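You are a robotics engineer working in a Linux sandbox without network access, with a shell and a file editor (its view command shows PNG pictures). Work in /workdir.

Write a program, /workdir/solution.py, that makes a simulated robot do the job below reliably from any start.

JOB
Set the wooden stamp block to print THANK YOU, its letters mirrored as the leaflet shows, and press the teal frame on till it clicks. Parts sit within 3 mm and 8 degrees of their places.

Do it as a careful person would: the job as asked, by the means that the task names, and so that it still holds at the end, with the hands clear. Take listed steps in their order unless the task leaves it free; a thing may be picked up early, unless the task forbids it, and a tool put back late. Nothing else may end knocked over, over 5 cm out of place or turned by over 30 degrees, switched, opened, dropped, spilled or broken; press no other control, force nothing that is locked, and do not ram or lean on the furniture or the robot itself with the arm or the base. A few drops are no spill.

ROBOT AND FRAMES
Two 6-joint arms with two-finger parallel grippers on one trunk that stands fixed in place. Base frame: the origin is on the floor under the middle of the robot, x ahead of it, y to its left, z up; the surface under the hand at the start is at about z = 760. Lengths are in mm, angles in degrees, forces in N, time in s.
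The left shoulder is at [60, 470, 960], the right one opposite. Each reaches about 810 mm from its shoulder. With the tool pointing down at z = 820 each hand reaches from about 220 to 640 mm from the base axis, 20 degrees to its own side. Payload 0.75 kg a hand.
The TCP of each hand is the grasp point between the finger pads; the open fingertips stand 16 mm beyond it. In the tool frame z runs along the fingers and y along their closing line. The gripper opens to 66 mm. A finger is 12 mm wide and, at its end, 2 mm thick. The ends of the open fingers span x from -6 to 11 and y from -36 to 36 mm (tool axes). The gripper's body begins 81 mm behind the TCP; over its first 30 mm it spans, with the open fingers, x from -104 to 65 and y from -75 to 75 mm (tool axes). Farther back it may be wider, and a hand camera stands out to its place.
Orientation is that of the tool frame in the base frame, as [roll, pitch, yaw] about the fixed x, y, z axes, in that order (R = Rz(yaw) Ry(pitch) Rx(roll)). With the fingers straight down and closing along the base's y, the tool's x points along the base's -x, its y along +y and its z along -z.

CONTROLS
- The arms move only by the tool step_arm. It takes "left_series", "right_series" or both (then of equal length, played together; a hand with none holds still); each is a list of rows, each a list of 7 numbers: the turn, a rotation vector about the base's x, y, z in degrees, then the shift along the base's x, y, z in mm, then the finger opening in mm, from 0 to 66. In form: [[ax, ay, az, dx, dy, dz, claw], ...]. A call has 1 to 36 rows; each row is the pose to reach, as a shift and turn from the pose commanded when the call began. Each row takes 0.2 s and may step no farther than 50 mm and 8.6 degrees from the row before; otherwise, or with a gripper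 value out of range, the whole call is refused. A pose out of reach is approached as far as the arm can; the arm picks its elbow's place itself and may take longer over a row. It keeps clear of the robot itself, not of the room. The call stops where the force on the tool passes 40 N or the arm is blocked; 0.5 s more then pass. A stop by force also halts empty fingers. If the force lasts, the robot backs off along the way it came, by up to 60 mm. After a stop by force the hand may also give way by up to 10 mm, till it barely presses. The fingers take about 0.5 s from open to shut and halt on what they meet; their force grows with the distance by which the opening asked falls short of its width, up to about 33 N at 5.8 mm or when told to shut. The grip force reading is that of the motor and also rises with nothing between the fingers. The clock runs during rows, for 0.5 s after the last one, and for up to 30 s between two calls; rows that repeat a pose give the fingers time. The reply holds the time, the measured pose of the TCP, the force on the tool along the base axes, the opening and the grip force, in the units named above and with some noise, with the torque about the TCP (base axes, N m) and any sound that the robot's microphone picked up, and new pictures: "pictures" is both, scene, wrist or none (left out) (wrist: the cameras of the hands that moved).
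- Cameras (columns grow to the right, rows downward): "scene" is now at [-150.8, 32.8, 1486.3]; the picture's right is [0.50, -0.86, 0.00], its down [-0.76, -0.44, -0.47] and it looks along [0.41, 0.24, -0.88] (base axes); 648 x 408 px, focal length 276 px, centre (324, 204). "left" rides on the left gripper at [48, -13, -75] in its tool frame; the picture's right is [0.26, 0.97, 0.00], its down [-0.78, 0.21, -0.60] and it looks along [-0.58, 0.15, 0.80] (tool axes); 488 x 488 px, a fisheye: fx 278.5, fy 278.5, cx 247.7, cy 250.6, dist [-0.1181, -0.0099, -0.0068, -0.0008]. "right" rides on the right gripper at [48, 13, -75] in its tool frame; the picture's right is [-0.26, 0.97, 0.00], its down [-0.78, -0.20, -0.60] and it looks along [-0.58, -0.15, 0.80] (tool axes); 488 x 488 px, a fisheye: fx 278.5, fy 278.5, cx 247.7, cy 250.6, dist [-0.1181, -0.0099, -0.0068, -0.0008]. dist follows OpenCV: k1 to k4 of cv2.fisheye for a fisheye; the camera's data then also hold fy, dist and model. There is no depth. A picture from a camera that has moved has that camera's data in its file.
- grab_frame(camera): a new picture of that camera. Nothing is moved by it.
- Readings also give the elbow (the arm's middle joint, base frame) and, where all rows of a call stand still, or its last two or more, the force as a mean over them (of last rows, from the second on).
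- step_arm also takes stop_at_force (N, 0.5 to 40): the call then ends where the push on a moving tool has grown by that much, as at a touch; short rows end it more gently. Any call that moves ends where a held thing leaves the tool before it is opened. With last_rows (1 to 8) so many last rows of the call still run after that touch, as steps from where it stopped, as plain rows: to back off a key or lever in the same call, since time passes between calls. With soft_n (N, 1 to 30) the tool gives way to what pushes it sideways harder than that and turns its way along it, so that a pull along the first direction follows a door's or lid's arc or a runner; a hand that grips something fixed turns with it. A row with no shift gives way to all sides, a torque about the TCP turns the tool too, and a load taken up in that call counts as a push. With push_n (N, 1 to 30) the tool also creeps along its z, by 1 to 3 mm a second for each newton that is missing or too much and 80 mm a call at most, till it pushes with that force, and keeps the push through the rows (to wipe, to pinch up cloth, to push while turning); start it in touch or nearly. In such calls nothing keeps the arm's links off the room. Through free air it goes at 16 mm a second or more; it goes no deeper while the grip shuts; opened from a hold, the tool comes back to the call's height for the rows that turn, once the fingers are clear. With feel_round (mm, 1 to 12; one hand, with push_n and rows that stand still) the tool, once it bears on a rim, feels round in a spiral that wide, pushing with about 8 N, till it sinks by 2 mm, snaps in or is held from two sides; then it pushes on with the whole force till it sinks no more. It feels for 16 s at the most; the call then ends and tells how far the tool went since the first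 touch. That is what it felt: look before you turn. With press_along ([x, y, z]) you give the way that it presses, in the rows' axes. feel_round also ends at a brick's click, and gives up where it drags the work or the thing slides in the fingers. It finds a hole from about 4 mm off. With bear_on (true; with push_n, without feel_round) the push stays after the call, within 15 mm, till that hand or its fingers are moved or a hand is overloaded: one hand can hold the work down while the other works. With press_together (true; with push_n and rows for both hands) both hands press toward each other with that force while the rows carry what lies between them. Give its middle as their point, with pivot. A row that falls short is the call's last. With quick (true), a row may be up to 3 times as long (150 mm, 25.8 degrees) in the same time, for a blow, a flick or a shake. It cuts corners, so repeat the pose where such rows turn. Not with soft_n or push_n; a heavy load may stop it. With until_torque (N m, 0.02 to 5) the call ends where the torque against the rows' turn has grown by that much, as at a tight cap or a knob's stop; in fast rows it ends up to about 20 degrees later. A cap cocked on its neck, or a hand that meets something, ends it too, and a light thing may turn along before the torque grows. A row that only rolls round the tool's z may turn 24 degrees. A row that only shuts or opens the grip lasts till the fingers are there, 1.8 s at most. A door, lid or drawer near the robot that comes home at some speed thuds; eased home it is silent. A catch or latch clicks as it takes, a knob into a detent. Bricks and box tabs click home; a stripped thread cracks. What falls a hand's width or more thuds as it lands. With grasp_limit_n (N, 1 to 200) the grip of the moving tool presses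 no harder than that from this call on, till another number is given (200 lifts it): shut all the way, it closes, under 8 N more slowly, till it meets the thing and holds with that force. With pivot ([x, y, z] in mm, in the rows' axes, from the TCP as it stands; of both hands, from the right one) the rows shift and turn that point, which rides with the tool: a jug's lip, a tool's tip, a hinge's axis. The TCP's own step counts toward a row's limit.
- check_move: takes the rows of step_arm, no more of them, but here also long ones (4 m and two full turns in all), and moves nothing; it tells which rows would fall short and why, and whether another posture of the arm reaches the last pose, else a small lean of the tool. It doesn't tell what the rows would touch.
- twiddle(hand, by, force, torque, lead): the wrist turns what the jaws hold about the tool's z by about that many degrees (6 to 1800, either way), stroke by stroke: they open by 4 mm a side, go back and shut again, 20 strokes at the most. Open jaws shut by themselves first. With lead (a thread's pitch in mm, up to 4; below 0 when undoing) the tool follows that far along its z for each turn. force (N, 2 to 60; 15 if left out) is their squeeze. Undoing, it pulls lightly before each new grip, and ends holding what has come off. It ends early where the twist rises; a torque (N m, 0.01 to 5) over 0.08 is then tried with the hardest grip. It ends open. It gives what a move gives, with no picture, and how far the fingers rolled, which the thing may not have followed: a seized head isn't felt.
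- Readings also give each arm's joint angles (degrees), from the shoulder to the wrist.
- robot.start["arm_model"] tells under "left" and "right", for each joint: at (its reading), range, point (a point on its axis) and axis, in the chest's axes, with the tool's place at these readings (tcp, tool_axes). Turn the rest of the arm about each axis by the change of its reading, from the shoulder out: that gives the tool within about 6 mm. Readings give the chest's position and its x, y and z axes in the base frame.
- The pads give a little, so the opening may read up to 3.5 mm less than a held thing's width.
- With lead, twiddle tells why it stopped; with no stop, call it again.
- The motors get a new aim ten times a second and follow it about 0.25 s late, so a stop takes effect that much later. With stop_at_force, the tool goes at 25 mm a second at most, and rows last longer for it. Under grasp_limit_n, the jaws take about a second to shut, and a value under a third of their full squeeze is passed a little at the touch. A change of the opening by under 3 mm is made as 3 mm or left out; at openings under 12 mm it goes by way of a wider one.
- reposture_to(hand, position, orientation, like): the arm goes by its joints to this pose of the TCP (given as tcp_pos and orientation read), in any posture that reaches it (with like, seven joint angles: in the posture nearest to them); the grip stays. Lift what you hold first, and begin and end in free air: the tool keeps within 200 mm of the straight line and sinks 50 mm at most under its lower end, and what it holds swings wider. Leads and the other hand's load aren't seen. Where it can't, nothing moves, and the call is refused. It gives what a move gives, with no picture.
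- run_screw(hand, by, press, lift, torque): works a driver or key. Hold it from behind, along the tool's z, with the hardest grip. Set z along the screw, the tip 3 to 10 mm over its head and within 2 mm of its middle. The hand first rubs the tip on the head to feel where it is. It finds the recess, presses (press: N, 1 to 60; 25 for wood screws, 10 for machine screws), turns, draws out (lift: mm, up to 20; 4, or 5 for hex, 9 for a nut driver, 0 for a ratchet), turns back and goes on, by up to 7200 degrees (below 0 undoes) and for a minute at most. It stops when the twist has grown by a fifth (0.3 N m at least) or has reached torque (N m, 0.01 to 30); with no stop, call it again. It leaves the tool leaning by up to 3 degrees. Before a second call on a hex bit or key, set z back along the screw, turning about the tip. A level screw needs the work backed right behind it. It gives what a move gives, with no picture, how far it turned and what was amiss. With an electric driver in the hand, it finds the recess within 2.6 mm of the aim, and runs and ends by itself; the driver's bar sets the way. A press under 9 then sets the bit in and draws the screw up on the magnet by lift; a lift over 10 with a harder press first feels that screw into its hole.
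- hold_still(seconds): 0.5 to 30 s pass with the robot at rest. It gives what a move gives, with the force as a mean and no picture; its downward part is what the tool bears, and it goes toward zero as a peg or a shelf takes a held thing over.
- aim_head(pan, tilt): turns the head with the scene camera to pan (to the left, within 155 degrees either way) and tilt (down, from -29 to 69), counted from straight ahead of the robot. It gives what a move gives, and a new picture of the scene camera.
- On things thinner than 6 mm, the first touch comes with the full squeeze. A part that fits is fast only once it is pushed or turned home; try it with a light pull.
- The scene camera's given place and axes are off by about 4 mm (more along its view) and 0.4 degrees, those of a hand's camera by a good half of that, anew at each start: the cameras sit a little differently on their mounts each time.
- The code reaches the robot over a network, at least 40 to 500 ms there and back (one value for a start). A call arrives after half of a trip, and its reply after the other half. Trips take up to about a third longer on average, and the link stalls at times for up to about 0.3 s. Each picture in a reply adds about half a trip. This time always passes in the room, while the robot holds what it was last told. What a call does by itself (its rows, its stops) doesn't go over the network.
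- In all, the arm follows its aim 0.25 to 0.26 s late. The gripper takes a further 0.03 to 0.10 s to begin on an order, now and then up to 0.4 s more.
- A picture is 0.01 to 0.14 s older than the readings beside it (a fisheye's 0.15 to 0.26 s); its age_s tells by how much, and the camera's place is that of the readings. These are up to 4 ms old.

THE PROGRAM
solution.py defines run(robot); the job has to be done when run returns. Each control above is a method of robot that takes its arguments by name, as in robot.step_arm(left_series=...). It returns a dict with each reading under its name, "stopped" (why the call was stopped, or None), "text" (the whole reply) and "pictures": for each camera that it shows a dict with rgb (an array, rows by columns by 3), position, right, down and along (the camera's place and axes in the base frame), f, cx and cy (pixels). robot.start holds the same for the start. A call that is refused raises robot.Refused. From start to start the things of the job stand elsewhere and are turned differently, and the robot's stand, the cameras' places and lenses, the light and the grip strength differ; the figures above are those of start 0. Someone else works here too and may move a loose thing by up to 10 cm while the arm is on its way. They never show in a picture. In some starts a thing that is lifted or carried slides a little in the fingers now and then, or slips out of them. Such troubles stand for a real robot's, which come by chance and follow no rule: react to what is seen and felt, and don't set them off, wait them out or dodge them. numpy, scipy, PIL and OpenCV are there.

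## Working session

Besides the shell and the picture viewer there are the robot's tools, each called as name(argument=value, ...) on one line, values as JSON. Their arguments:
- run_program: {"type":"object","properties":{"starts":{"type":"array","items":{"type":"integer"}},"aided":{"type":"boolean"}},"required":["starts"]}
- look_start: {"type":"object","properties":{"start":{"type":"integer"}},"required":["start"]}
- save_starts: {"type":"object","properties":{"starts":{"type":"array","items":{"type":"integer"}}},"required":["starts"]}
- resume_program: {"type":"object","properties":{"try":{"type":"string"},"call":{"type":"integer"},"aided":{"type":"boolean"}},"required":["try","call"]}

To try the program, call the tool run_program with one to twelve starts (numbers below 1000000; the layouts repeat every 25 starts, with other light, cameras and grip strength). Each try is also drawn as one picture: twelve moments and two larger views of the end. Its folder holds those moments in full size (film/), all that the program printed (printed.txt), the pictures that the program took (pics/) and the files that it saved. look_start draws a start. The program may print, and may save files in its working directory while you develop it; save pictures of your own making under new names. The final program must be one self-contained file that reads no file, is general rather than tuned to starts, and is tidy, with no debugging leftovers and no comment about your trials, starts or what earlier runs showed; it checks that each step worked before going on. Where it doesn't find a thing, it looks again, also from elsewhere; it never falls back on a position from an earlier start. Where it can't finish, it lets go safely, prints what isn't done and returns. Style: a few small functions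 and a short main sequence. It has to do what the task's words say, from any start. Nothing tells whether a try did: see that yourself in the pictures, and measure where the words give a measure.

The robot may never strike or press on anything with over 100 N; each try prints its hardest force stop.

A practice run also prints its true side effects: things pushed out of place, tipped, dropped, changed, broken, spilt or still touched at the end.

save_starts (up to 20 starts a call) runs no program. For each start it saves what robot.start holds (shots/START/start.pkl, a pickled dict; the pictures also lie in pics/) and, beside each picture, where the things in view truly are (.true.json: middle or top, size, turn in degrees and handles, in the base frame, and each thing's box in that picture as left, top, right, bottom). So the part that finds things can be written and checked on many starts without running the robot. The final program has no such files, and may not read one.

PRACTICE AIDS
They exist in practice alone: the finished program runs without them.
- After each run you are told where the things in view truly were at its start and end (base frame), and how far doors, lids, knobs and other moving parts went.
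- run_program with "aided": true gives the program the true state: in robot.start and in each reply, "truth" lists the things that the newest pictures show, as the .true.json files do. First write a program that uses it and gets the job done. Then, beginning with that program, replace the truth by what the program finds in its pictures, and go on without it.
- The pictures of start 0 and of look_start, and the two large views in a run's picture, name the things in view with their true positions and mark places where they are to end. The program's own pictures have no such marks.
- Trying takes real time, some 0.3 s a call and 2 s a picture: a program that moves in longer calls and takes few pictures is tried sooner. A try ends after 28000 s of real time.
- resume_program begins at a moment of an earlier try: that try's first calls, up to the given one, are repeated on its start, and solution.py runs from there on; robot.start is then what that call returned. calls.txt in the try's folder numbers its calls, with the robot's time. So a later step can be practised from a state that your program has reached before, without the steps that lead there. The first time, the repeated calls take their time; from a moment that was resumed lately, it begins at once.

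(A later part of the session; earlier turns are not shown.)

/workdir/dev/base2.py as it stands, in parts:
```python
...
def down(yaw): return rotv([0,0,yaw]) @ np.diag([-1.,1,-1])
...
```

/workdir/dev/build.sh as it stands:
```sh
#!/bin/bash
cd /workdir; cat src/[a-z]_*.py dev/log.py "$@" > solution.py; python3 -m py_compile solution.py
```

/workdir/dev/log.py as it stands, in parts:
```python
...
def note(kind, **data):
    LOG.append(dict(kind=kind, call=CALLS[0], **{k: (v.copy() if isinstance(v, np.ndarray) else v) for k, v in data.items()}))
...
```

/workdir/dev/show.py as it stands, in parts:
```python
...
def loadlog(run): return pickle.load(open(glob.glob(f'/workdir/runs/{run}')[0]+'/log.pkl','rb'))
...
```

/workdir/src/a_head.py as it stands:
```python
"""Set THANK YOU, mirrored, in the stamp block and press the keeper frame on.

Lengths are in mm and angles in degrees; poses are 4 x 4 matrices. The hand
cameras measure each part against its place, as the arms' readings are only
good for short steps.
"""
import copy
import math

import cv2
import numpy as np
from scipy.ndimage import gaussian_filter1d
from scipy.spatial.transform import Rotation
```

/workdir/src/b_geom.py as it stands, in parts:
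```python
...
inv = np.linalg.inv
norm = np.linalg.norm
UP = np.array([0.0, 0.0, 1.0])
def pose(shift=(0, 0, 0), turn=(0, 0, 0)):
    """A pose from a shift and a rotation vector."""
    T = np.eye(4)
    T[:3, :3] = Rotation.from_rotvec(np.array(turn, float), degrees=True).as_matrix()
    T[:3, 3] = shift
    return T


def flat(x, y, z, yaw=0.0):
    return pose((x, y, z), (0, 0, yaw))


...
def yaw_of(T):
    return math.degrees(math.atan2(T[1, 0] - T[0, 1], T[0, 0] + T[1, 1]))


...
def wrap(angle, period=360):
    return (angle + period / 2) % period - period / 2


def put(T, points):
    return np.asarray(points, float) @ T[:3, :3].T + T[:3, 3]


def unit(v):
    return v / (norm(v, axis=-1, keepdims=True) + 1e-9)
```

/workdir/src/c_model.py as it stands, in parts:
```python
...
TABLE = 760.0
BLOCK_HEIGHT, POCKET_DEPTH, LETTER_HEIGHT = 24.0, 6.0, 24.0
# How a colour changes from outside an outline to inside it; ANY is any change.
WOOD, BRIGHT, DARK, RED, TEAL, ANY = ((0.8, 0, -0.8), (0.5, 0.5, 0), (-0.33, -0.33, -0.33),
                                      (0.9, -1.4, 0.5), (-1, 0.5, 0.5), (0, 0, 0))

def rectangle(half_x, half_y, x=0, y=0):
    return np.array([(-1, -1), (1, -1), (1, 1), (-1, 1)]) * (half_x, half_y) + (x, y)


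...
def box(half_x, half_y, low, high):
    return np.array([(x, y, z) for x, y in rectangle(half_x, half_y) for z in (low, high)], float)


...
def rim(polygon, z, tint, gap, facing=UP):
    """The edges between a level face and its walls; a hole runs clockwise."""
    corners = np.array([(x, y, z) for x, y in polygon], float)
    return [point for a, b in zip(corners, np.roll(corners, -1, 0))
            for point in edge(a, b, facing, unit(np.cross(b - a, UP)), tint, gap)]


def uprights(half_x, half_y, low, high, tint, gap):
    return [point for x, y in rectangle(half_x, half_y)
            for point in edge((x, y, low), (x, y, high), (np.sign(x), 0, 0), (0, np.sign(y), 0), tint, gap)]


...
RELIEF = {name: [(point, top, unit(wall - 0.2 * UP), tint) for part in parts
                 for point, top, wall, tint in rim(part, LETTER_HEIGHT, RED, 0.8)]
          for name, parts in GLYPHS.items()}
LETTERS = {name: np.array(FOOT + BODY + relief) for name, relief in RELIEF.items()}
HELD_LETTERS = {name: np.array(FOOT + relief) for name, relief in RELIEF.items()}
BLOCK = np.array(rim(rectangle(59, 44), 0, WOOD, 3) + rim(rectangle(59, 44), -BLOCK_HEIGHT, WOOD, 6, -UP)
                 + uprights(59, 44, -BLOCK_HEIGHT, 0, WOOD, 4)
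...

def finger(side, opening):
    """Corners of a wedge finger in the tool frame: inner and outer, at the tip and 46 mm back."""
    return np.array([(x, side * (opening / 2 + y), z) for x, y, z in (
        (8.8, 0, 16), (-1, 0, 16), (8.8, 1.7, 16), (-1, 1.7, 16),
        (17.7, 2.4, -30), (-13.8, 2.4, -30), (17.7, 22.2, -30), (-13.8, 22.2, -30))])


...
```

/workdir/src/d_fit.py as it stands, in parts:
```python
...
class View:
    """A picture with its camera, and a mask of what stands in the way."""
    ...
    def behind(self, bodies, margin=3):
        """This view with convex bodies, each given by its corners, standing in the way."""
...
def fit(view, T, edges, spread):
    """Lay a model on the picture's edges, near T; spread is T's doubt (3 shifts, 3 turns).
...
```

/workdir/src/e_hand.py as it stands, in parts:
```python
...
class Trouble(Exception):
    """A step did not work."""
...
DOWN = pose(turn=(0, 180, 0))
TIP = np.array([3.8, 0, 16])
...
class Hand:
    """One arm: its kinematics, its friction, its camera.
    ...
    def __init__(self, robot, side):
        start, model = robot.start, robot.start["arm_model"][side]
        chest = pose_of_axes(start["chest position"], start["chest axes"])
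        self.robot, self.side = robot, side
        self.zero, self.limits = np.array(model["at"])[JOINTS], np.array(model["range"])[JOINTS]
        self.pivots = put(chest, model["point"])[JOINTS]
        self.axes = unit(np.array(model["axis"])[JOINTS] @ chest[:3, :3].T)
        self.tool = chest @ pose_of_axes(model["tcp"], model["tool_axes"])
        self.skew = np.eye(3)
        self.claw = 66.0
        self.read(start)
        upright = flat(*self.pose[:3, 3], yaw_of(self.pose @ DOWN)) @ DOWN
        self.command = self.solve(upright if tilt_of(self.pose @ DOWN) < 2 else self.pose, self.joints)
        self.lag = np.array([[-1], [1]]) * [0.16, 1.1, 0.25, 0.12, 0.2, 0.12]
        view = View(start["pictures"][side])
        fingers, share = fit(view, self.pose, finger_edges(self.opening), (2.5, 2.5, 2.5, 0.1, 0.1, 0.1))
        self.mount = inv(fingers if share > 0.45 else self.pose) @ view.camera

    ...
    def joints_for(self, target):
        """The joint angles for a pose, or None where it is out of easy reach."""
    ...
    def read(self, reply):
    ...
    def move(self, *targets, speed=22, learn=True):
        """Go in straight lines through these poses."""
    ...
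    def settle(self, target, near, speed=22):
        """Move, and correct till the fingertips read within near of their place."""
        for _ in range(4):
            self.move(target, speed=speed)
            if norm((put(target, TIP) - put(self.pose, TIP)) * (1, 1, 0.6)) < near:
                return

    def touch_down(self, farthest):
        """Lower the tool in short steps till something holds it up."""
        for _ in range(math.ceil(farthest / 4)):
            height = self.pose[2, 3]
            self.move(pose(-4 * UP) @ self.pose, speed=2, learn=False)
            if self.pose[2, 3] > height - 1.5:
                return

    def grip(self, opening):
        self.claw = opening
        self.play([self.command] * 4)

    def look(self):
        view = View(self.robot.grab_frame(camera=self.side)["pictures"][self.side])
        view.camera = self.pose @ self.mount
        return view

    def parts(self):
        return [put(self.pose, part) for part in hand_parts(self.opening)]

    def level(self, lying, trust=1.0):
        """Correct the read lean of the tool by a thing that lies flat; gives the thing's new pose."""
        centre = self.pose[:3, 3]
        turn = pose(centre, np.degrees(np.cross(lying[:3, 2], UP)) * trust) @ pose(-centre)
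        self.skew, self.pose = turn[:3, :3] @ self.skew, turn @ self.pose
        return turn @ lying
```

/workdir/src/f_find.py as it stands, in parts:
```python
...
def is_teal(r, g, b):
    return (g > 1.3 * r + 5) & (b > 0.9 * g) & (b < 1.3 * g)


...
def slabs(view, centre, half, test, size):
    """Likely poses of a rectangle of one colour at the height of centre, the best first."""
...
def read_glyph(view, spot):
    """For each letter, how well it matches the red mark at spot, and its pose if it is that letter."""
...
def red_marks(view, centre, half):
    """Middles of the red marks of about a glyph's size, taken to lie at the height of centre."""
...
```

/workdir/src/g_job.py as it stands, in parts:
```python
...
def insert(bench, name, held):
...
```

```bash
cd /workdir; cat > /tmp/t.py <<'EOF'
import sys; sys.path.insert(0,'/workdir/dev')
from show import *
np.set_printoptions(precision=2, suppress=True, linewidth=200,formatter={'float':lambda x:f'{x:5.2f}'})
for run in ('013_start0','013_start1'):
    L=loadlog(run)
    for i,e in enumerate(L):
        if e['kind']=='call' and any('first touch' in x for x in e['extra']):
            prev=[x for x in L[:i] if x['kind']=='follow'][-1]
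            print(e['call'],len(e['extra']),'lag mid',prev['lag'].mean(0),'half',np.diff(prev['lag'],axis=0)[0]/2)
            for f in [x for x in L[i:] if x['kind']=='follow' and x['side']=='left'][:2]: print('    ',f['call'],f['miss'],f['q']-f['goal'])
EOF
python3 /tmp/t.py; python3 dev/show.py 013_start1 follow,letter,rel 318 372
```

```text
108 1 lag mid [ 0.22 -0.83 -0.13 -0.46 -0.62  0.41] half [ 0.14  1.25  0.25  0.12  0.20  0.12]
     111 [-10.86  7.90 -18.22] [-0.06  1.36  1.25  0.42  0.61 -0.28]
     113 [-3.80  3.69 -7.75] [ 0.01  0.34  1.01 -0.17 -0.43  0.50]
218 2 lag mid [ 0.35 -2.24 -1.38 -0.69 -1.01  0.37] half [ 0.12  1.15  0.25  0.12  0.20  0.12]
     221 [-2.21  1.89 -5.28] [-0.02  0.31  0.57 -0.02 -0.38 -0.01]
     223 [-2.04  1.39 -1.98] [-0.01  0.13  0.19  0.04  0.27 -0.04]
307 2 lag mid [ 0.29 -2.25 -1.71 -1.02 -0.58  0.33] half [ 0.12  1.12  0.25  0.12  0.20  0.12]
     310 [-3.66  2.29 -5.19] [ 0.01  0.20  0.78  0.22 -0.32 -0.26]
     312 [-4.09  2.83 -1.80] [-0.03 -0.90  2.09  0.45 -0.72  0.67]
386 2 lag mid [ 0.19 -2.69 -1.72 -0.77 -0.56  0.10] half [ 0.16  1.17  0.25  0.12  0.20  0.12]
     389 [-3.68  2.88 -3.38] [ 0.03 -0.14  1.02 -0.06 -0.45  0.06]
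111 2 lag mid [ 0.08 -0.78  0.26 -0.36 -0.76  0.35] half [ 0.15  1.29  0.25  0.12  0.20  0.12]
     114 [-1.23  1.94 -3.19] [-0.02  0.02  0.64 -0.14 -0.44  0.39]
     116 [ 3.89 -1.85  7.83] [-0.01 -0.86 -0.67 -0.21  0.39  0.08]
218 1 lag mid [ 0.00 -0.98  0.17  0.14 -0.56  0.06] half [ 0.18  1.23  0.25  0.12  0.20  0.12]
     221 [-7.52  5.19 -13.49] [ 0.14  1.12  1.07  0.29 -0.30  0.93]
     223 [-3.49  2.99 -7.04] [ 0.04  0.55  0.64  0.09 -0.26 -0.08]
312 2 lag mid [-0.87 -2.08 -1.31  0.02  0.14 -0.59] half [ 0.19  1.00  0.25  0.12  0.20  0.12]
     315 [-2.09  3.55 -5.27] [-0.03  0.11  0.89 -0.16 -0.37  0.16]
     317 [-1.84  0.25 -0.97] [ 0.04  0.14 -0.06  0.26  0.37  0.03]
417 2 lag mid [-1.05 -2.18 -1.47  0.20  0.29 -0.74] half [ 0.14  1.12  0.25  0.12  0.20  0.12]
     420 [-2.73  2.89 -2.77] [-0.05 -0.09  0.75  0.20 -0.14 -0.34]
318 left 14 miss [  0.3  -0.2   3.3] dq [-12.9 -36.0  47.0  -1.4  -9.3 -11.9]
319 right 17 miss [  0.0  -5.0  -6.4] dq [ 17.4  47.9 -66.7  -0.3  19.8  25.3]
320 right 1 miss [  0.7  -0.6  -0.0] dq [  0.3  -0.3  -0.6   0.0   0.1   0.7]
322 letter name=O score=0.97 share=0.9 T=[418.4 -21.2 763.2  -0.0  -0.3  93.4]
323 right 5 miss [  0.1  -3.6  -4.8] dq [ -0.1   4.3  -2.7   0.2  -1.9  -8.7]
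324 right 1 miss [ -3.0  -1.2  -3.8] dq [  0.3  -0.1  -0.8  -0.1   0.5  -0.0]
325 right 1 miss [ -0.3  -0.4   1.3] dq [ -0.1  -0.0  -0.7  -0.0   0.2   0.1]
326 letter name=O score=0.96 share=0.89 T=[418.6 -22.1 762.8  -0.7  -0.4  93.2]
327 right 4 miss [ -0.3   0.3   1.3] dq [  0.1   1.2   1.6  -0.3  -3.2   0.6]
329 right 5 miss [ -1.4   0.1  -5.0] dq [ -0.0  -3.3  -1.9   0.1   5.2  -0.2]
330 right 10 miss [  0.7   2.6   1.0] dq [  9.9 -11.1  20.3  -0.7  -9.0  18.7]
331 right 5 miss [  1.2  -0.6   1.0] dq [ -0.1   3.0   2.2   0.1  -5.2   0.1]
332 right 3 miss [ -0.6  -1.5  -0.4] dq [  0.0   0.4   0.1  -0.0  -0.5   0.0]
333 right 3 miss [  0.0   0.0  -0.2] dq [  0.0   0.4   0.1  -0.0  -0.5   0.0]
334 right 3 miss [ -0.0   0.1   3.6] dq [  0.0   0.4   0.1  -0.0  -0.5   0.0]
336 right 3 miss [ -0.3  -0.1   0.8] dq [ -0.0  -4.7  -1.6   0.2   6.3  -0.4]
337 right 18 miss [  1.8   3.1  10.0] dq [-27.1 -39.2  50.3   1.2 -12.5 -27.3]
338 right 1 miss [  0.3   0.6   3.2] dq [ -0.1   1.6   0.2  -0.3  -0.1  -0.3]
339 left 29 miss [ -0.9  -1.3  -0.6] dq [ 27.2  47.3 -66.5   2.1  21.4 -60.2]
341 letter name=O score=0.99 share=0.73 T=[323.2 -16.7 759.5  -1.8   0.1  80.1]
342 left 5 miss [  2.8  -5.1   3.5] dq [ -1.1   3.0  -0.6   1.3  -2.4  -5.8]
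343 left 2 miss [  0.3  -0.3  -0.6] dq [ -0.3   0.4   0.0   0.8   1.2  -0.5]
344 letter name=O score=0.98 share=0.71 T=[321.1 -15.4 759.6  -1.3  -0.3 -102.2]
345 left 3 miss [  0.7   0.4  -1.5] dq [ -0.3   1.1   1.3   1.0  -2.4  -2.7]
347 left 5 miss [ -2.5   4.1  -5.0] dq [  0.0  -3.4  -1.8   0.0   5.2  -0.1]
348 left 1 miss [ -0.8   0.7  -1.1] dq [  0.0  -1.0  -0.9   0.0   1.9  -0.0]
349 left 27 miss [ -0.8  -0.4   0.8] dq [-12.9 -10.5  18.7  -0.3  -9.3  78.9]
350 rel name=O T=[ -0.8  -1.1  39.8   0.8   1.2  -1.0] held=[ -2.5   0.4 -27.5   1.0  -0.5  -0.2]
351 left 2 miss [  3.3   0.5   5.0] dq [ -0.1  -0.2   2.8  -0.1  -4.1   0.9]
352 left 1 miss [  2.3   0.9   0.7] dq [  0.3  -0.1   1.2   0.0  -1.3   0.3]
353 left 1 miss [  0.6  -0.7   0.7] dq [  0.3  -0.0   0.2  -0.0  -0.1   0.2]
354 left 4 miss [ -0.1  -0.6  -3.6] dq [ -0.0   1.0   0.7   0.0  -1.5   0.0]
355 left 1 miss [  1.1   1.0  -3.2] dq [ -0.1  -0.8   0.6   0.0  -0.4  -0.1]
356 left 1 miss [ -0.9   1.6  -2.4] dq [  0.2  -0.7   0.6  -0.2  -0.5   0.3]
357 left 1 miss [ -0.8   1.3  -0.5] dq [  0.1  -0.0  -0.4  -0.2   0.3   0.2]
358 rel name=O T=[ -0.4   1.7  17.0  -0.1   0.3   0.5] held=[ -2.6   0.2 -27.2   0.8  -0.7   0.2]
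359 left 1 miss [ -2.7  -4.0  -0.2] dq [  0.2   0.3  -0.2  -0.2  -0.3  -0.2]
360 left 10 miss [ -1.7  -5.8   5.4] dq [ -0.3   1.1   0.6  -0.6  -1.5  -0.4]
361 left 4 miss [ -1.9  -3.2  -0.0] dq [ -0.6  -1.3   1.0  -1.1   1.0  -0.5]
362 left 10 miss [ -3.7  -3.5   5.2] dq [  0.0   1.0   0.8  -1.1  -1.7   0.2]
363 left 3 miss [ -4.1  -0.9  -2.0] dq [ -0.1  -0.4  -0.8  -1.4   1.2   0.1]
364 left 9 miss [  0.0  -6.5   5.9] dq [ -0.1   1.2  -0.0  -0.9  -1.4  -0.1]
365 left 3 miss [ -2.3  -0.7  -0.9] dq [  0.0  -1.3   1.1  -1.2   1.0  -0.0]
366 left 9 miss [ -0.8  -4.1   5.1] dq [  0.1   1.3   0.1  -0.8  -1.4   0.0]
367 left 3 miss [ -3.6  -1.6  -1.0] dq [  0.1  -0.7  -0.3  -0.9   1.6   0.0]
368 left 9 miss [ -1.4  -6.6   5.0] dq [  0.0   1.4  -0.1  -1.1  -1.2   0.1]
369 left 3 miss [ -1.8  -2.8   0.0] dq [ -0.2  -1.1   0.5  -1.2   1.2  -0.0]
370 left 10 miss [ -1.2  -2.3   5.9] dq [ -0.0   1.2   0.5  -0.9  -1.4  -0.3]
371 left 2 miss [ -3.8  -1.5  -2.9] dq [  0.2  -0.5  -0.5  -1.0   1.0   0.4]
372 left 8 miss [ -2.3  -2.9  -0.3] dq [ -0.1   1.0   0.2  -0.9  -1.4  -0.1]
```

```bash
cd /workdir; python3 - <<'EOF'
s=open('src/c_model.py').read()
s=s.replace("(0.9, -1.4, 0.5), (-1, 0.5, 0.5), (0, 0, 0))","(0.9, -1.4, 0.5), (-1.5, 1, 0.5), (0, 0, 0))")
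a=s.index("BLOCK = np.array"); b=s.index("def finger(side")
s=s[:a]+'''# The block and the frame have their origins in the middle of their top faces.
BLOCK = np.array(rim(rectangle(59, 44), -1.3, WOOD, 3) + rim(rectangle(59, 44), -BLOCK_HEIGHT, WOOD, 6, -UP)
                 + uprights(59, 44, -BLOCK_HEIGHT, 0, WOOD, 4)
                 + [point for x in range(-42, 43, 21) for y in (-26, 26)
                    for point in rim(rectangle(9.5, 9.5, x, y)[::-1], -0.3, BRIGHT, 2.4)])
FRAME = np.array(rim(rectangle(62.5, 47.5), -0.6, TEAL, 3) + rim(rectangle(62.5, 47.5), -9, TEAL, 3, -UP)
                 + [point for y in (-26, 26) for z, facing in ((0, UP), (-1, -UP))
                    for point in rim(rectangle(49.9, 8.4, 0, y)[::-1], z, TEAL, 3, facing)])


'''+s[b:]
s=s.replace("BLOCK_HEIGHT, POCKET_DEPTH, LETTER_HEIGHT = 24.0, 6.0, 24.0","BLOCK_HEIGHT, POCKET_DEPTH, LETTER_HEIGHT, FRAME_HEIGHT = 24.0, 6.0, 24.0, 9.5")
open('src/c_model.py','w').write(s)

s=open('src/e_hand.py').read()
s=s.replace('''    def grip(self, opening):''','''    def push(self, force, **how):
        """Press along the tool with a force, from where it stands in touch."""
        ahead = self.command - self.joints
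        rows = [[0, 0, 0, 0, 0, 0, self.claw]] * 15
        self.read(self.robot.step_arm(**{self.side + "_series": rows}, push_n=force, **how))
        self.command = self.joints + (self.lag.mean(0) if self.reply["stopped"] else ahead)

    def grip(self, opening):''')
s=s.replace('''        self.claw = 66.0
''','''        self.claw, self.load, self.held = 66.0, None, None
''')
open('src/e_hand.py','w').write(s)
EOF
cat > src/g_job.py <<'EOF'

# ---------------------------------------------------------------- the bench

# The pockets in the leaflet's order, in the block's frame.
POCKETS = {"T": (42, 26), "H": (21, 26), "A": (0, 26), "N": (-21, 26), "K": (-42, 26),
           "Y": (21, -26), "O": (0, -26), "U": (-21, -26)}
SEATS = {name: pose((x, y, -POCKET_DEPTH)) for name, (x, y) in POCKETS.items()}
SYMMETRY = {"H": 180, "N": 180, "O": 90}
SLABS = {"block": (BLOCK, is_wood, (118, 88), BLOCK_HEIGHT), "frame": (FRAME, is_teal, (125, 95), FRAME_HEIGHT)}
PARKING = {"left": (330, 290, 890), "right": (330, -290, 890)}
ROUGH, NEAR, FINE = (6, 6, 5, 2.5, 2.5, 3), (3, 3, 3, 1.5, 1.5, 1.5), (1.2, 1.2, 1.2, 0.7, 0.7, 0.8)


class Bench:
    """The two hands, where each thing was last seen, and which letters are set."""

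    def __init__(self, robot):
        self.left, self.right = Hand(robot, "left"), Hand(robot, "right")
        self.at, self.seated = {}, []
        scene, middle = View(robot.start["pictures"]["scene"]), np.array([430, 100, TABLE])
        for name, (_, test, size, height) in {**SLABS, "tray": (None, is_green, (220, 130), 6)}.items():
            for place in slabs(scene, middle + height * UP, 400, test, size)[:1]:
                self.at[name] = nearest_turn(place, -45, 180)

    def seat(self, name):
        return self.at["block"] @ SEATS[name]

    def use(self, hand):
        """Get the other hand out of this one's way."""
        park(self.left if hand is self.right else self.right)
        return hand


def raised(T, height):
    return pose(height * UP) @ T


def nearest_turn(T, yaw, period):
    """T turned by a multiple of period, to come nearest to yaw."""
    return T @ flat(0, 0, 0, round(wrap(yaw - yaw_of(T)) / period) * period)


def grip_on(height, turn=0, lean=0):
    """The tool's pose on a thing, with the fingertips this high over its origin."""
    return flat(0, 0, height, turn) @ pose(turn=(0, lean, 0)) @ DOWN @ pose(-TIP)


LETTER_GRIP, RIB_GRIP = grip_on(13.5), grip_on(2.5)


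def easy(hand, T):
    """Whether the hand gets to a pose and 45 mm over it with room to spare."""
    joints = [hand.joints_for(raised(T, height)) for height in (0, 45)]
    return all(q is not None and q[1] < 61 and q[2] > 38 and abs(q[5]) < 160 for q in joints)


def travel(hand, target, near=4):
    """Go to a pose by way of a height that clears all things."""
    if norm(target[:2, 3] - hand.pose[:2, 3]) > 15 and hand.pose[2, 3] < TABLE + 70:
        hand.move(raised(hand.pose, TABLE + 78 - hand.pose[2, 3]))
    hand.settle(target, near)


def park(hand):
    if norm(hand.pose[:3, 3] - PARKING[hand.side]) > 30:
        travel(hand, flat(*PARKING[hand.side], np.clip(yaw_of(hand.pose @ DOWN), -100, 100)) @ DOWN, 20)


# ---------------------------------------------------------------- looking

def lookouts(bench, names, hands):
    """Bring a hand over the last places of these things, then all over the bench."""
    places = [bench.at[name][:2, 3] for name in names if name in bench.at]
    grid = [np.array([x, y]) for x in (320, 480) for y in range(-260, 461, 120)]
    for place in places + sorted(grid, key=lambda p: norm(p - (places + grid)[0]))[:9]:
        hand = min(hands, key=lambda h: norm(place - h.pivots[1, :2]))
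        out = place - hand.pivots[1, :2]
        travel(bench.use(hand), flat(*place - unit(out) * max(0, norm(out) - 500), 905) @ DOWN, 15)
        if not hand.load and hand.claw < 66:
            hand.grip(66)
        yield hand, place


def clear_view(hand):
    """The hand's picture, but for its fingers and what they hold."""
    load = [put(hand.pose @ hand.held, box(63, 48, -10, 0) if hand.load == "frame" else box(9, 9, 0, 24))] if hand.load else []
    return hand.look().behind(hand.parts() + load)


def reliefs(names):
    """The outlines of these letters when set, in the block's frame."""
    return np.array([(put(SEATS[name], point), *rest) for name in names for point, *rest in RELIEF[name]])


def fit_slab(bench, view, name, guess, spread):
    if name == "block":
        view = view.behind([put(guess @ SEATS[letter], box(9, 9, 5, 24)) for letter in bench.seated], 2)
    return fit(view, guess, SLABS[name][0], spread)


def sight_slab(bench, view, name, spread):
    """Find the block or the frame in the left hand's view, near its last place or else by its colour."""
    _, test, size, height = SLABS[name]
    last = bench.at.get(name, flat(*view.camera[:2, 3], TABLE + height, -45))
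    place, share = fit_slab(bench, view, name, last, spread)
    if share < 0.62:
        for guess in slabs(view, last[:3, 3], 220, test, size):
            guess = nearest_turn(guess, yaw_of(last) if name == "block" and bench.seated else -45, 180)
            place, share = max((place, share), fit_slab(bench, view, name, guess, ROUGH), key=lambda f: f[1])
    note(name, share=share, T=place)
    if share > 0.52:
        bench.at[name] = bench.left.level(place)
    return share > 0.52


def search_slab(bench, name):
    for hand, _ in lookouts(bench, [name], [bench.left]):
        if sight_slab(bench, clear_view(hand), name, ROUGH):
            return
    raise Trouble(f"the {name} is nowhere to be seen")


def sight_letters(bench, hand, around, half):
    """Note the poses of the loose letters that stand near a place; gives their names."""
    view, found = clear_view(hand), {}
    eye = view.camera[:3, 3]
    for mark in red_marks(view, np.r_[around[:2], TABLE + 26], half):
        higher = mark + (eye - mark) * 19 / (eye - mark)[2]
        if "block" in bench.at and (abs(put(inv(bench.at["block"]), higher)[:2]) < (62, 47)).all():
            mark = higher
        name, (score, guess) = max(read_glyph(view, mark).items(), key=lambda item: item[1][0])
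        if score > found.get(name, (0.78,))[0] and name not in bench.seated:
            guesses = [guess @ flat(0, 0, 0, yaw) for yaw in (range(0, 180, 15) if name == "O" else [0])]
            fits = [fit(view, g, LETTERS[name], (2, 2, 4, 2.5, 2.5, 4)) for g in guesses]
            found[name] = score, *max(fits, key=lambda f: f[1])
    for name, (score, letter, share) in found.items():
        note("letter", name=name, score=score, share=share, T=letter)
        if name in SYMMETRY:
            letter = nearest_turn(letter, yaw_of(bench.at.get(name, bench.at.get("tray", letter))), SYMMETRY[name])
        if share > 0.55 and norm(letter[:3, 3] - eye) < 170 and len(found) == 1:
            letter = hand.level(letter, 0.5)
        bench.at[name] = flat(*put(letter, (0, 0, 16)) - 16 * UP, yaw_of(letter))
    return list(found)


def search_letter(bench, name):
    for hand, place in lookouts(bench, [name, "tray"], [bench.left, bench.right]):
        if name in sight_letters(bench, hand, place, 150):
            return
    raise Trouble(f"the letter {name} is nowhere to be seen")


def sight_load(hand):
    """Measure how the held thing sits in the fingers; gives the view round it."""
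    view, edges = hand.look(), FRAME if hand.load == "frame" else HELD_LETTERS[hand.load]
    between = view.behind(hand.parts()[::2], 0)
    place, share = fit(between, hand.pose @ hand.held, edges, (1.5, 1, 1.5, 1.5, 2.5, 1.5))
    if share < 0.55:
        place, share = max((place, share), fit(between, place, edges, (4, 1, 4, 2, 8, 3)), key=lambda f: f[1])
    note("held", name=hand.load, share=share, T=place, held=inv(hand.pose) @ place)
    if share < 0.4:
        raise Trouble(f"{hand.load} has slid in the fingers")
    hand.held = inv(hand.pose) @ place
    return view.behind(hand.parts() + [put(place, box(63, 48, -10, 0) if hand.load == "frame" else box(9, 9, 0, 24))])


def is_seated(bench, view, name):
    letter, share = fit(view, bench.seat(name), np.array(RELIEF[name]), (0.7, 0.7, 0.5, 1, 1, 2))
    note("seated", name=name, T=inv(bench.seat(name)) @ letter, share=share)
    return share > 0.5 and norm(letter[:3, 3] - bench.seat(name)[:3, 3]) < 2


# ---------------------------------------------------------------- handling

def pick(bench, hand, name, grip):
    """Take a standing letter or the frame, looking again on the way down."""
    travel(bench.use(hand), raised(bench.at[name] @ grip, 45))
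    hand.grip(34)
    for height, near in ((18, 2.5), (0, 1.5)):
        last = bench.at[name]
        if name == "frame":
            seen = sight_slab(bench, clear_view(hand), name, ROUGH)
        else:
            seen = name in sight_letters(bench, hand, last[:2, 3], 32)
        if not seen:
            (search_slab if name == "frame" else search_letter)(bench, name)
        if not seen or norm(bench.at[name][:2, 3] - last[:2, 3]) > height + 6:
            raise Trouble(f"{name} was not where it had been")
        hand.settle(raised(bench.at[name] @ grip, height), near, speed=8)
    hand.grip(0)
    if not (2 < hand.opening < 7 if name == "frame" else 11 < hand.opening < 17):
        raise Trouble(f"{name} is not in the fingers")
    hand.load, hand.held = name, inv(hand.pose) @ bench.at[name]
    hand.move(raised(hand.pose, 42), speed=12)


def release(bench, hand, opening=34):
    """Open the fingers and go up."""
    if hand.load:
        place = hand.pose @ hand.held
        bench.at[hand.load], hand.load = flat(*place[:3, 3], yaw_of(place)), None
    hand.grip(opening)
    hand.settle(raised(hand.pose, 34), 8, speed=8)


def put_down(bench, hand, spot):
    travel(hand, raised(spot @ inv(hand.held), 44), 8)
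    hand.settle(raised(spot @ inv(hand.held), 7), 3, speed=12)
    hand.touch_down(24)
    release(bench, hand)


def free_spot(bench, hand):
    """A clear place on the table from which the left hand can take the held letter."""
    def room(spot):
        sizes = {"block": (59, 44), "frame": (63, 48), "tray": (110, 65)}
        return min(norm(np.maximum(abs(put(inv(place), spot[:3, 3])[:2]) - sizes.get(name, 9), 0))
                   for name, place in bench.at.items() if name != hand.load)

    spots = [flat(x, y, TABLE, yaw_of(hand.pose @ hand.held) + turn) for turn in (0, 45, -45, 90, -90, 135, -135, 180)
             for x in (315, 280, 350) for y in (-10, 25, -45, 60, 200)]
    for spot in sorted(spots, key=lambda spot: -min(room(spot), 50) // 10):
        if easy(hand, spot @ inv(hand.held)) and easy(bench.left, spot @ LETTER_GRIP):
            return spot
    raise Trouble(f"there is no place for {hand.load}")


def ferry(bench, name):
    """Bring a letter to where the left hand reaches it upright."""
    for lean, hand, turn, side in product(range(0, 31, 6), (bench.right, bench.left), (0, 90, -90, 180), (1, -1)):
        grip = grip_on(10, turn, lean * side)
        if easy(hand, bench.at[name] @ grip):
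            pick(bench, hand, name, grip)
            return put_down(bench, hand, free_spot(bench, hand))
    raise Trouble(f"{name} is out of reach")


def hover(bench, place, near, spread):
    """Hold the load at a place in the block's frame, and measure both anew."""
    hand = bench.left
    for _ in range(3):
        last = bench.at["block"]
        travel(hand, last @ place @ inv(hand.held), near)
        if not sight_slab(bench, sight_load(hand), "block", spread):
            search_slab(bench, "block")
        if norm(bench.at["block"][:3, 3] - last[:3, 3]) < 4 * spread[0]:
            return
        if spread is FINE:
            break
    raise Trouble("the block does not stay in its place")


def insert(bench, name):
    """Lower the held letter into its pocket; where it lands on the rim, feel for the pocket."""
    hand = bench.left

    def over(height):
        return bench.seat(name) @ pose(height * UP) @ inv(hand.held)

    def height():
        note("end", T=inv(bench.seat(name)) @ hand.pose @ hand.held, force=hand.force)
        return (inv(bench.seat(name)) @ hand.pose @ hand.held)[2, 3]

    hover(bench, raised(SEATS[name], 40), 4, ROUGH)
    hand.settle(over(28), 2, speed=8)
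    for _ in range(3):
        hover(bench, raised(SEATS[name], 17), 2, FINE)
        hand.move(over(14), speed=4)
        hand.move(over(1.5), speed=1.8, learn=False)
        if height() > 3.5:
            hand.push(6, feel_round=3)
        else:
            hand.touch_down(4)
        if sight_slab(bench, sight_load(hand), "block", NEAR) and height() < 3:
            return release(bench, hand, 26)
    raise Trouble(f"{name} does not go into its pocket")


# ---------------------------------------------------------------- the job

def set_letter(bench, name):
    if name not in bench.at:
        search_letter(bench, name)
    if not easy(bench.left, bench.at[name] @ LETTER_GRIP):
        ferry(bench, name)
    pick(bench, bench.left, name, LETTER_GRIP)
    insert(bench, name)
    bench.seated.append(name)
    view = clear_view(bench.left)
    if not (sight_slab(bench, view, "block", NEAR) and is_seated(bench, view, name)):
        bench.seated.remove(name)
        raise Trouble(f"{name} does not sit in its pocket")


def check_letters(bench):
    hand = bench.left
    travel(bench.use(hand), bench.at["block"] @ pose((25, 0, 0)) @ grip_on(60))
    hand.grip(66)
    view = clear_view(hand)
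    if not sight_slab(bench, view, "block", ROUGH):
        search_slab(bench, "block")
        raise Trouble("the block was not where it had been")
    return [name for name in POCKETS if not is_seated(bench, view, name)]


def align_on_letters(bench):
    """Measure the block by the letters that show through the held frame's windows."""
    hand = bench.left
    sight_load(hand)
    view = hand.look().behind(hand.parts())
    view.hidden[is_teal(*view.rgb.transpose(2, 0, 1))] = 1
    block, share = fit(view, bench.at["block"], reliefs(POCKETS), (2, 2, 1, 0.2, 0.2, 0.3))
    note("through", share=share, T=inv(bench.at["block"]) @ block)
    if share > 0.45:
        bench.at["block"] = block


def fit_frame(bench):
    hand = bench.left

    def over(height):
        return bench.at["block"] @ pose(height * UP) @ inv(hand.held)

    def height():
        note("end", T=inv(bench.at["block"]) @ hand.pose @ hand.held, force=hand.force)
        return (inv(bench.at["block"]) @ hand.pose @ hand.held)[2, 3]

    if "frame" not in bench.at:
        search_slab(bench, "frame")
    pick(bench, hand, "frame", RIB_GRIP)
    hand.move(raised(hand.pose, 25))
    hover(bench, pose((75, 0, 48)), 4, ROUGH)
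    hover(bench, pose((65, 0, 38)), 3, NEAR)
    hand.settle(over(38), 2, speed=8)
    for _ in range(4):
        hand.settle(over(29), 1.5, speed=4)
        align_on_letters(bench)
        hand.move(over(27), speed=4)
        hand.move(over(15), speed=1.8, learn=False)
        if height() > 17:
            hand.push(5, feel_round=3)
        align_on_letters(bench)
        if height() < 17:
            break
    hand.touch_down(20)
    height()
    for force in (8, 16, 24, 30):
        hand.push(force)
        align_on_letters(bench)
        height()
        if "click" in hand.reply["text"]:
            break
    release(bench, hand)
    hand.grip(66)
    clear_view(hand)
    travel(hand, bench.at["block"] @ pose((-50, 0, 0)) @ grip_on(45))
    clear_view(hand)


def let_go(bench):
    """Leave both hands empty and up."""
    for hand in (bench.left, bench.right):
        if hand.load and hand.opening > (2 if hand.load == "frame" else 9):
            put_down(bench, hand, bench.at["frame"] if hand.load == "frame" else free_spot(bench, hand))
        elif hand.claw == 0:
            release(bench, hand)


def persist(bench, step, *arguments):
    """Do a step, and after a mishap start it again."""
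    for attempts_left in reversed(range(6)):
        try:
            let_go(bench)
            return step(bench, *arguments)
        except Trouble as trouble:
            note("trouble", text=str(trouble))
            print(trouble)
            if not attempts_left:
                raise


def run(robot):
    bench = Bench(robot)
    persist(bench, search_slab, "block")
    for name in POCKETS:
        persist(bench, set_letter, name)
    print("loose", persist(bench, check_letters))
    persist(bench, fit_frame)
    park(bench.left)
EOF
sed -i 's/^import math$/import math\nfrom itertools import product/' src/a_head.py; dev/build.sh
```

```text
(no output)
```

run_program(starts=[2,3])

```text
start 2: the program ran to its end; ended at 821 s after 411 calls; force stops 1, the hardest at 40 N; side effects: none; picture: runs/015_start2/film.png
truly, at the start (base frame, mm): wooden stamp block middle [444.0, 159.0, 772.0], turned 19.0 degrees; letter a block middle [470.0, 22.0, 776.0], turned -90.0 degrees; letter h block middle [470.0, -26.0, 776.0], turned -90.0 degrees; letter k block middle [470.0, -74.0, 776.0], turned -90.0 degrees; letter n block middle [470.0, -122.0, 776.0], turned -90.0 degrees; letter o block middle [420.0, 22.0, 776.0], turned -90.0 degrees; letter t block middle [420.0, -26.0, 776.0], turned -90.0 degrees; letter u block middle [420.0, -74.0, 776.0], turned -90.0 degrees; letter y block middle [420.0, -122.0, 776.0], turned -90.0 degrees; teal keeper frame middle [476.0, 348.0, 773.0], turned 129.0 degrees; green type tray middle [445.0, -50.0, 765.0], turned -90.0 degrees; scalloped lunch box front wall middle [363.0, -452.0, 913.0], turned to 71.9 degrees (shut 0.0, open 90.0); scalloped lunch box right front flap middle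 [272.0, -487.0, 899.0], turned to 82.6 degrees (shut 0.0, open 90.0); scalloped lunch box left front flap middle [456.0, -479.0, 900.0], turned to 82.5 degrees (shut 0.0, open 90.0); scalloped lunch box middle [365.0, -503.0, 820.0], turned -178.0 degrees
truly, at the end (base frame, mm): wooden stamp block middle [442.0, 162.0, 772.0], turned 19.0 degrees; letter a block middle [434.0, 187.0, 790.0], turned 19.0 degrees; letter h block middle [454.0, 193.0, 790.0], turned 19.0 degrees; letter k block middle [394.0, 173.0, 790.0], turned 19.0 degrees; letter n block middle [414.0, 180.0, 790.0], turned 20.0 degrees; letter o block middle [450.0, 138.0, 790.0], turned 19.0 degrees; letter t block middle [473.0, 200.0, 790.0], turned 19.0 degrees; letter u block middle [431.0, 131.0, 790.0], turned 19.0 degrees; letter y block middle [471.0, 144.0, 790.0], turned 19.0 degrees; teal keeper frame middle [442.0, 162.0, 789.0], turned -161.0 degrees; scalloped lunch box front wall middle [363.0, -452.0, 913.0], turned to 71.9 degrees (shut 0.0, open 90.0); scalloped lunch box right front flap middle [272.0, -487.0, 899.0], turned to 82.6 degrees (shut 0.0, open 90.0); scalloped lunch box middle [365.0, -503.0, 820.0], turned -178.0 degrees; scalloped lunch box right wall middle [265.0, -529.0, 845.0], turned to 69.4 degrees (shut 0.0, open 90.0); scalloped lunch box left wall middle [468.0, -521.0, 845.0], turned to 69.0 degrees (shut 0.0, open 90.0); green type tray middle [445.0, -50.0, 765.0], turned -90.0 degrees
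truly, parts that move: scalloped lunch box front wall turns from 0 (shut) to 90 (open) degrees: 71.9 at the start, 71.9 to 71.9 on the way, 71.9 at the end; scalloped lunch box right front flap turns from 0 (shut) to 90 (open) degrees: 82.6 at the start, 82.6 to 82.6 on the way, 82.6 at the end; scalloped lunch box left front flap turns from 0 (shut) to 90 (open) degrees: 82.5 at the start, 82.5 to 82.5 on the way, 82.5 at the end; scalloped lunch box right wall turns from 0 (shut) to 90 (open) degrees: 69.4 at the start, 69.4 to 69.4 on the way, 69.4 at the end; scalloped lunch box left wall turns from 0 (shut) to 90 (open) degrees: 69 at the start, 69 to 69 on the way, 69 at the end
loose []
cpu 13

start 3: the program ran to its end; ended at 801 s after 442 calls; force stops 0; side effects: none; picture: runs/015_start3/film.png
truly, at the start (base frame, mm): wooden stamp block middle [454.0, 162.0, 772.0], turned 155.0 degrees; letter a block middle [470.0, -28.0, 776.0], turned -90.0 degrees; letter h block middle [470.0, -76.0, 776.0], turned -90.0 degrees; letter k block middle [470.0, -124.0, 776.0], turned -90.0 degrees; letter n block middle [470.0, -172.0, 776.0], turned -90.0 degrees; letter o block middle [420.0, -28.0, 776.0], turned -90.0 degrees; letter t block middle [420.0, -76.0, 776.0], turned -90.0 degrees; letter u block middle [420.0, -124.0, 776.0], turned -90.0 degrees; letter y block middle [420.0, -172.0, 776.0], turned -90.0 degrees; teal keeper frame middle [379.0, 322.0, 770.0], turned -111.0 degrees; green type tray middle [445.0, -100.0, 765.0], turned -90.0 degrees; scalloped lunch box front wall middle [363.0, -502.0, 913.0], turned to 71.9 degrees (shut 0.0, open 90.0); scalloped lunch box right front flap middle [272.0, -537.0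, 899.0], turned to 82.6 degrees (shut 0.0, open 90.0); scalloped lunch box left front flap middle [456.0, -529.0, 900.0], turned to 82.5 degrees (shut 0.0, open 90.0)
truly, at the end (base frame, mm): wooden stamp block middle [451.0, 161.0, 772.0], turned 154.0 degrees; letter a block middle [462.0, 185.0, 790.0], turned -26.0 degrees; letter h block middle [481.0, 175.0, 790.0], turned -26.0 degrees; letter k block middle [425.0, 203.0, 790.0], turned -26.0 degrees; letter n block middle [444.0, 194.0, 790.0], turned -26.0 degrees; letter o block middle [440.0, 138.0, 790.0], turned -25.0 degrees; letter t block middle [500.0, 166.0, 790.0], turned -26.0 degrees; letter u block middle [421.0, 147.0, 790.0], turned -26.0 degrees; letter y block middle [459.0, 129.0, 790.0], turned -26.0 degrees; teal keeper frame middle [449.0, 162.0, 797.0], turned -26.0 degrees; scalloped lunch box front wall middle [363.0, -502.0, 913.0], turned to 71.9 degrees (shut 0.0, open 90.0); scalloped lunch box right front flap middle [272.0, -537.0, 899.0], turned to 82.6 degrees (shut 0.0, open 90.0); green type tray middle [445.0, -100.0, 765.0], turned -90.0 degrees; scalloped lunch box left front flap middle [456.0, -529.0, 900.0], turned to 82.5 degrees (shut 0.0, open 90.0); scalloped lunch box middle [365.0, -553.0, 820.0], turned -178.0 degrees; scalloped lunch box right wall middle [265.0, -579.0, 845.0], turned to 69.4 degrees (shut 0.0, open 90.0)
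truly, parts that move: scalloped lunch box front wall turns from 0 (shut) to 90 (open) degrees: 71.9 at the start, 71.9 to 71.9 on the way, 71.9 at the end; scalloped lunch box right front flap turns from 0 (shut) to 90 (open) degrees: 82.6 at the start, 82.6 to 82.6 on the way, 82.6 at the end; scalloped lunch box left front flap turns from 0 (shut) to 90 (open) degrees: 82.5 at the start, 82.5 to 82.5 on the way, 82.5 at the end; scalloped lunch box right wall turns from 0 (shut) to 90 (open) degrees: 69.4 at the start, 69.4 to 69.4 on the way, 69.4 at the end; scalloped lunch box left wall turns from 0 (shut) to 90 (open) degrees: 69 at the start, 69 to 69 on the way, 69 at the end
loose []
cpu 12
```

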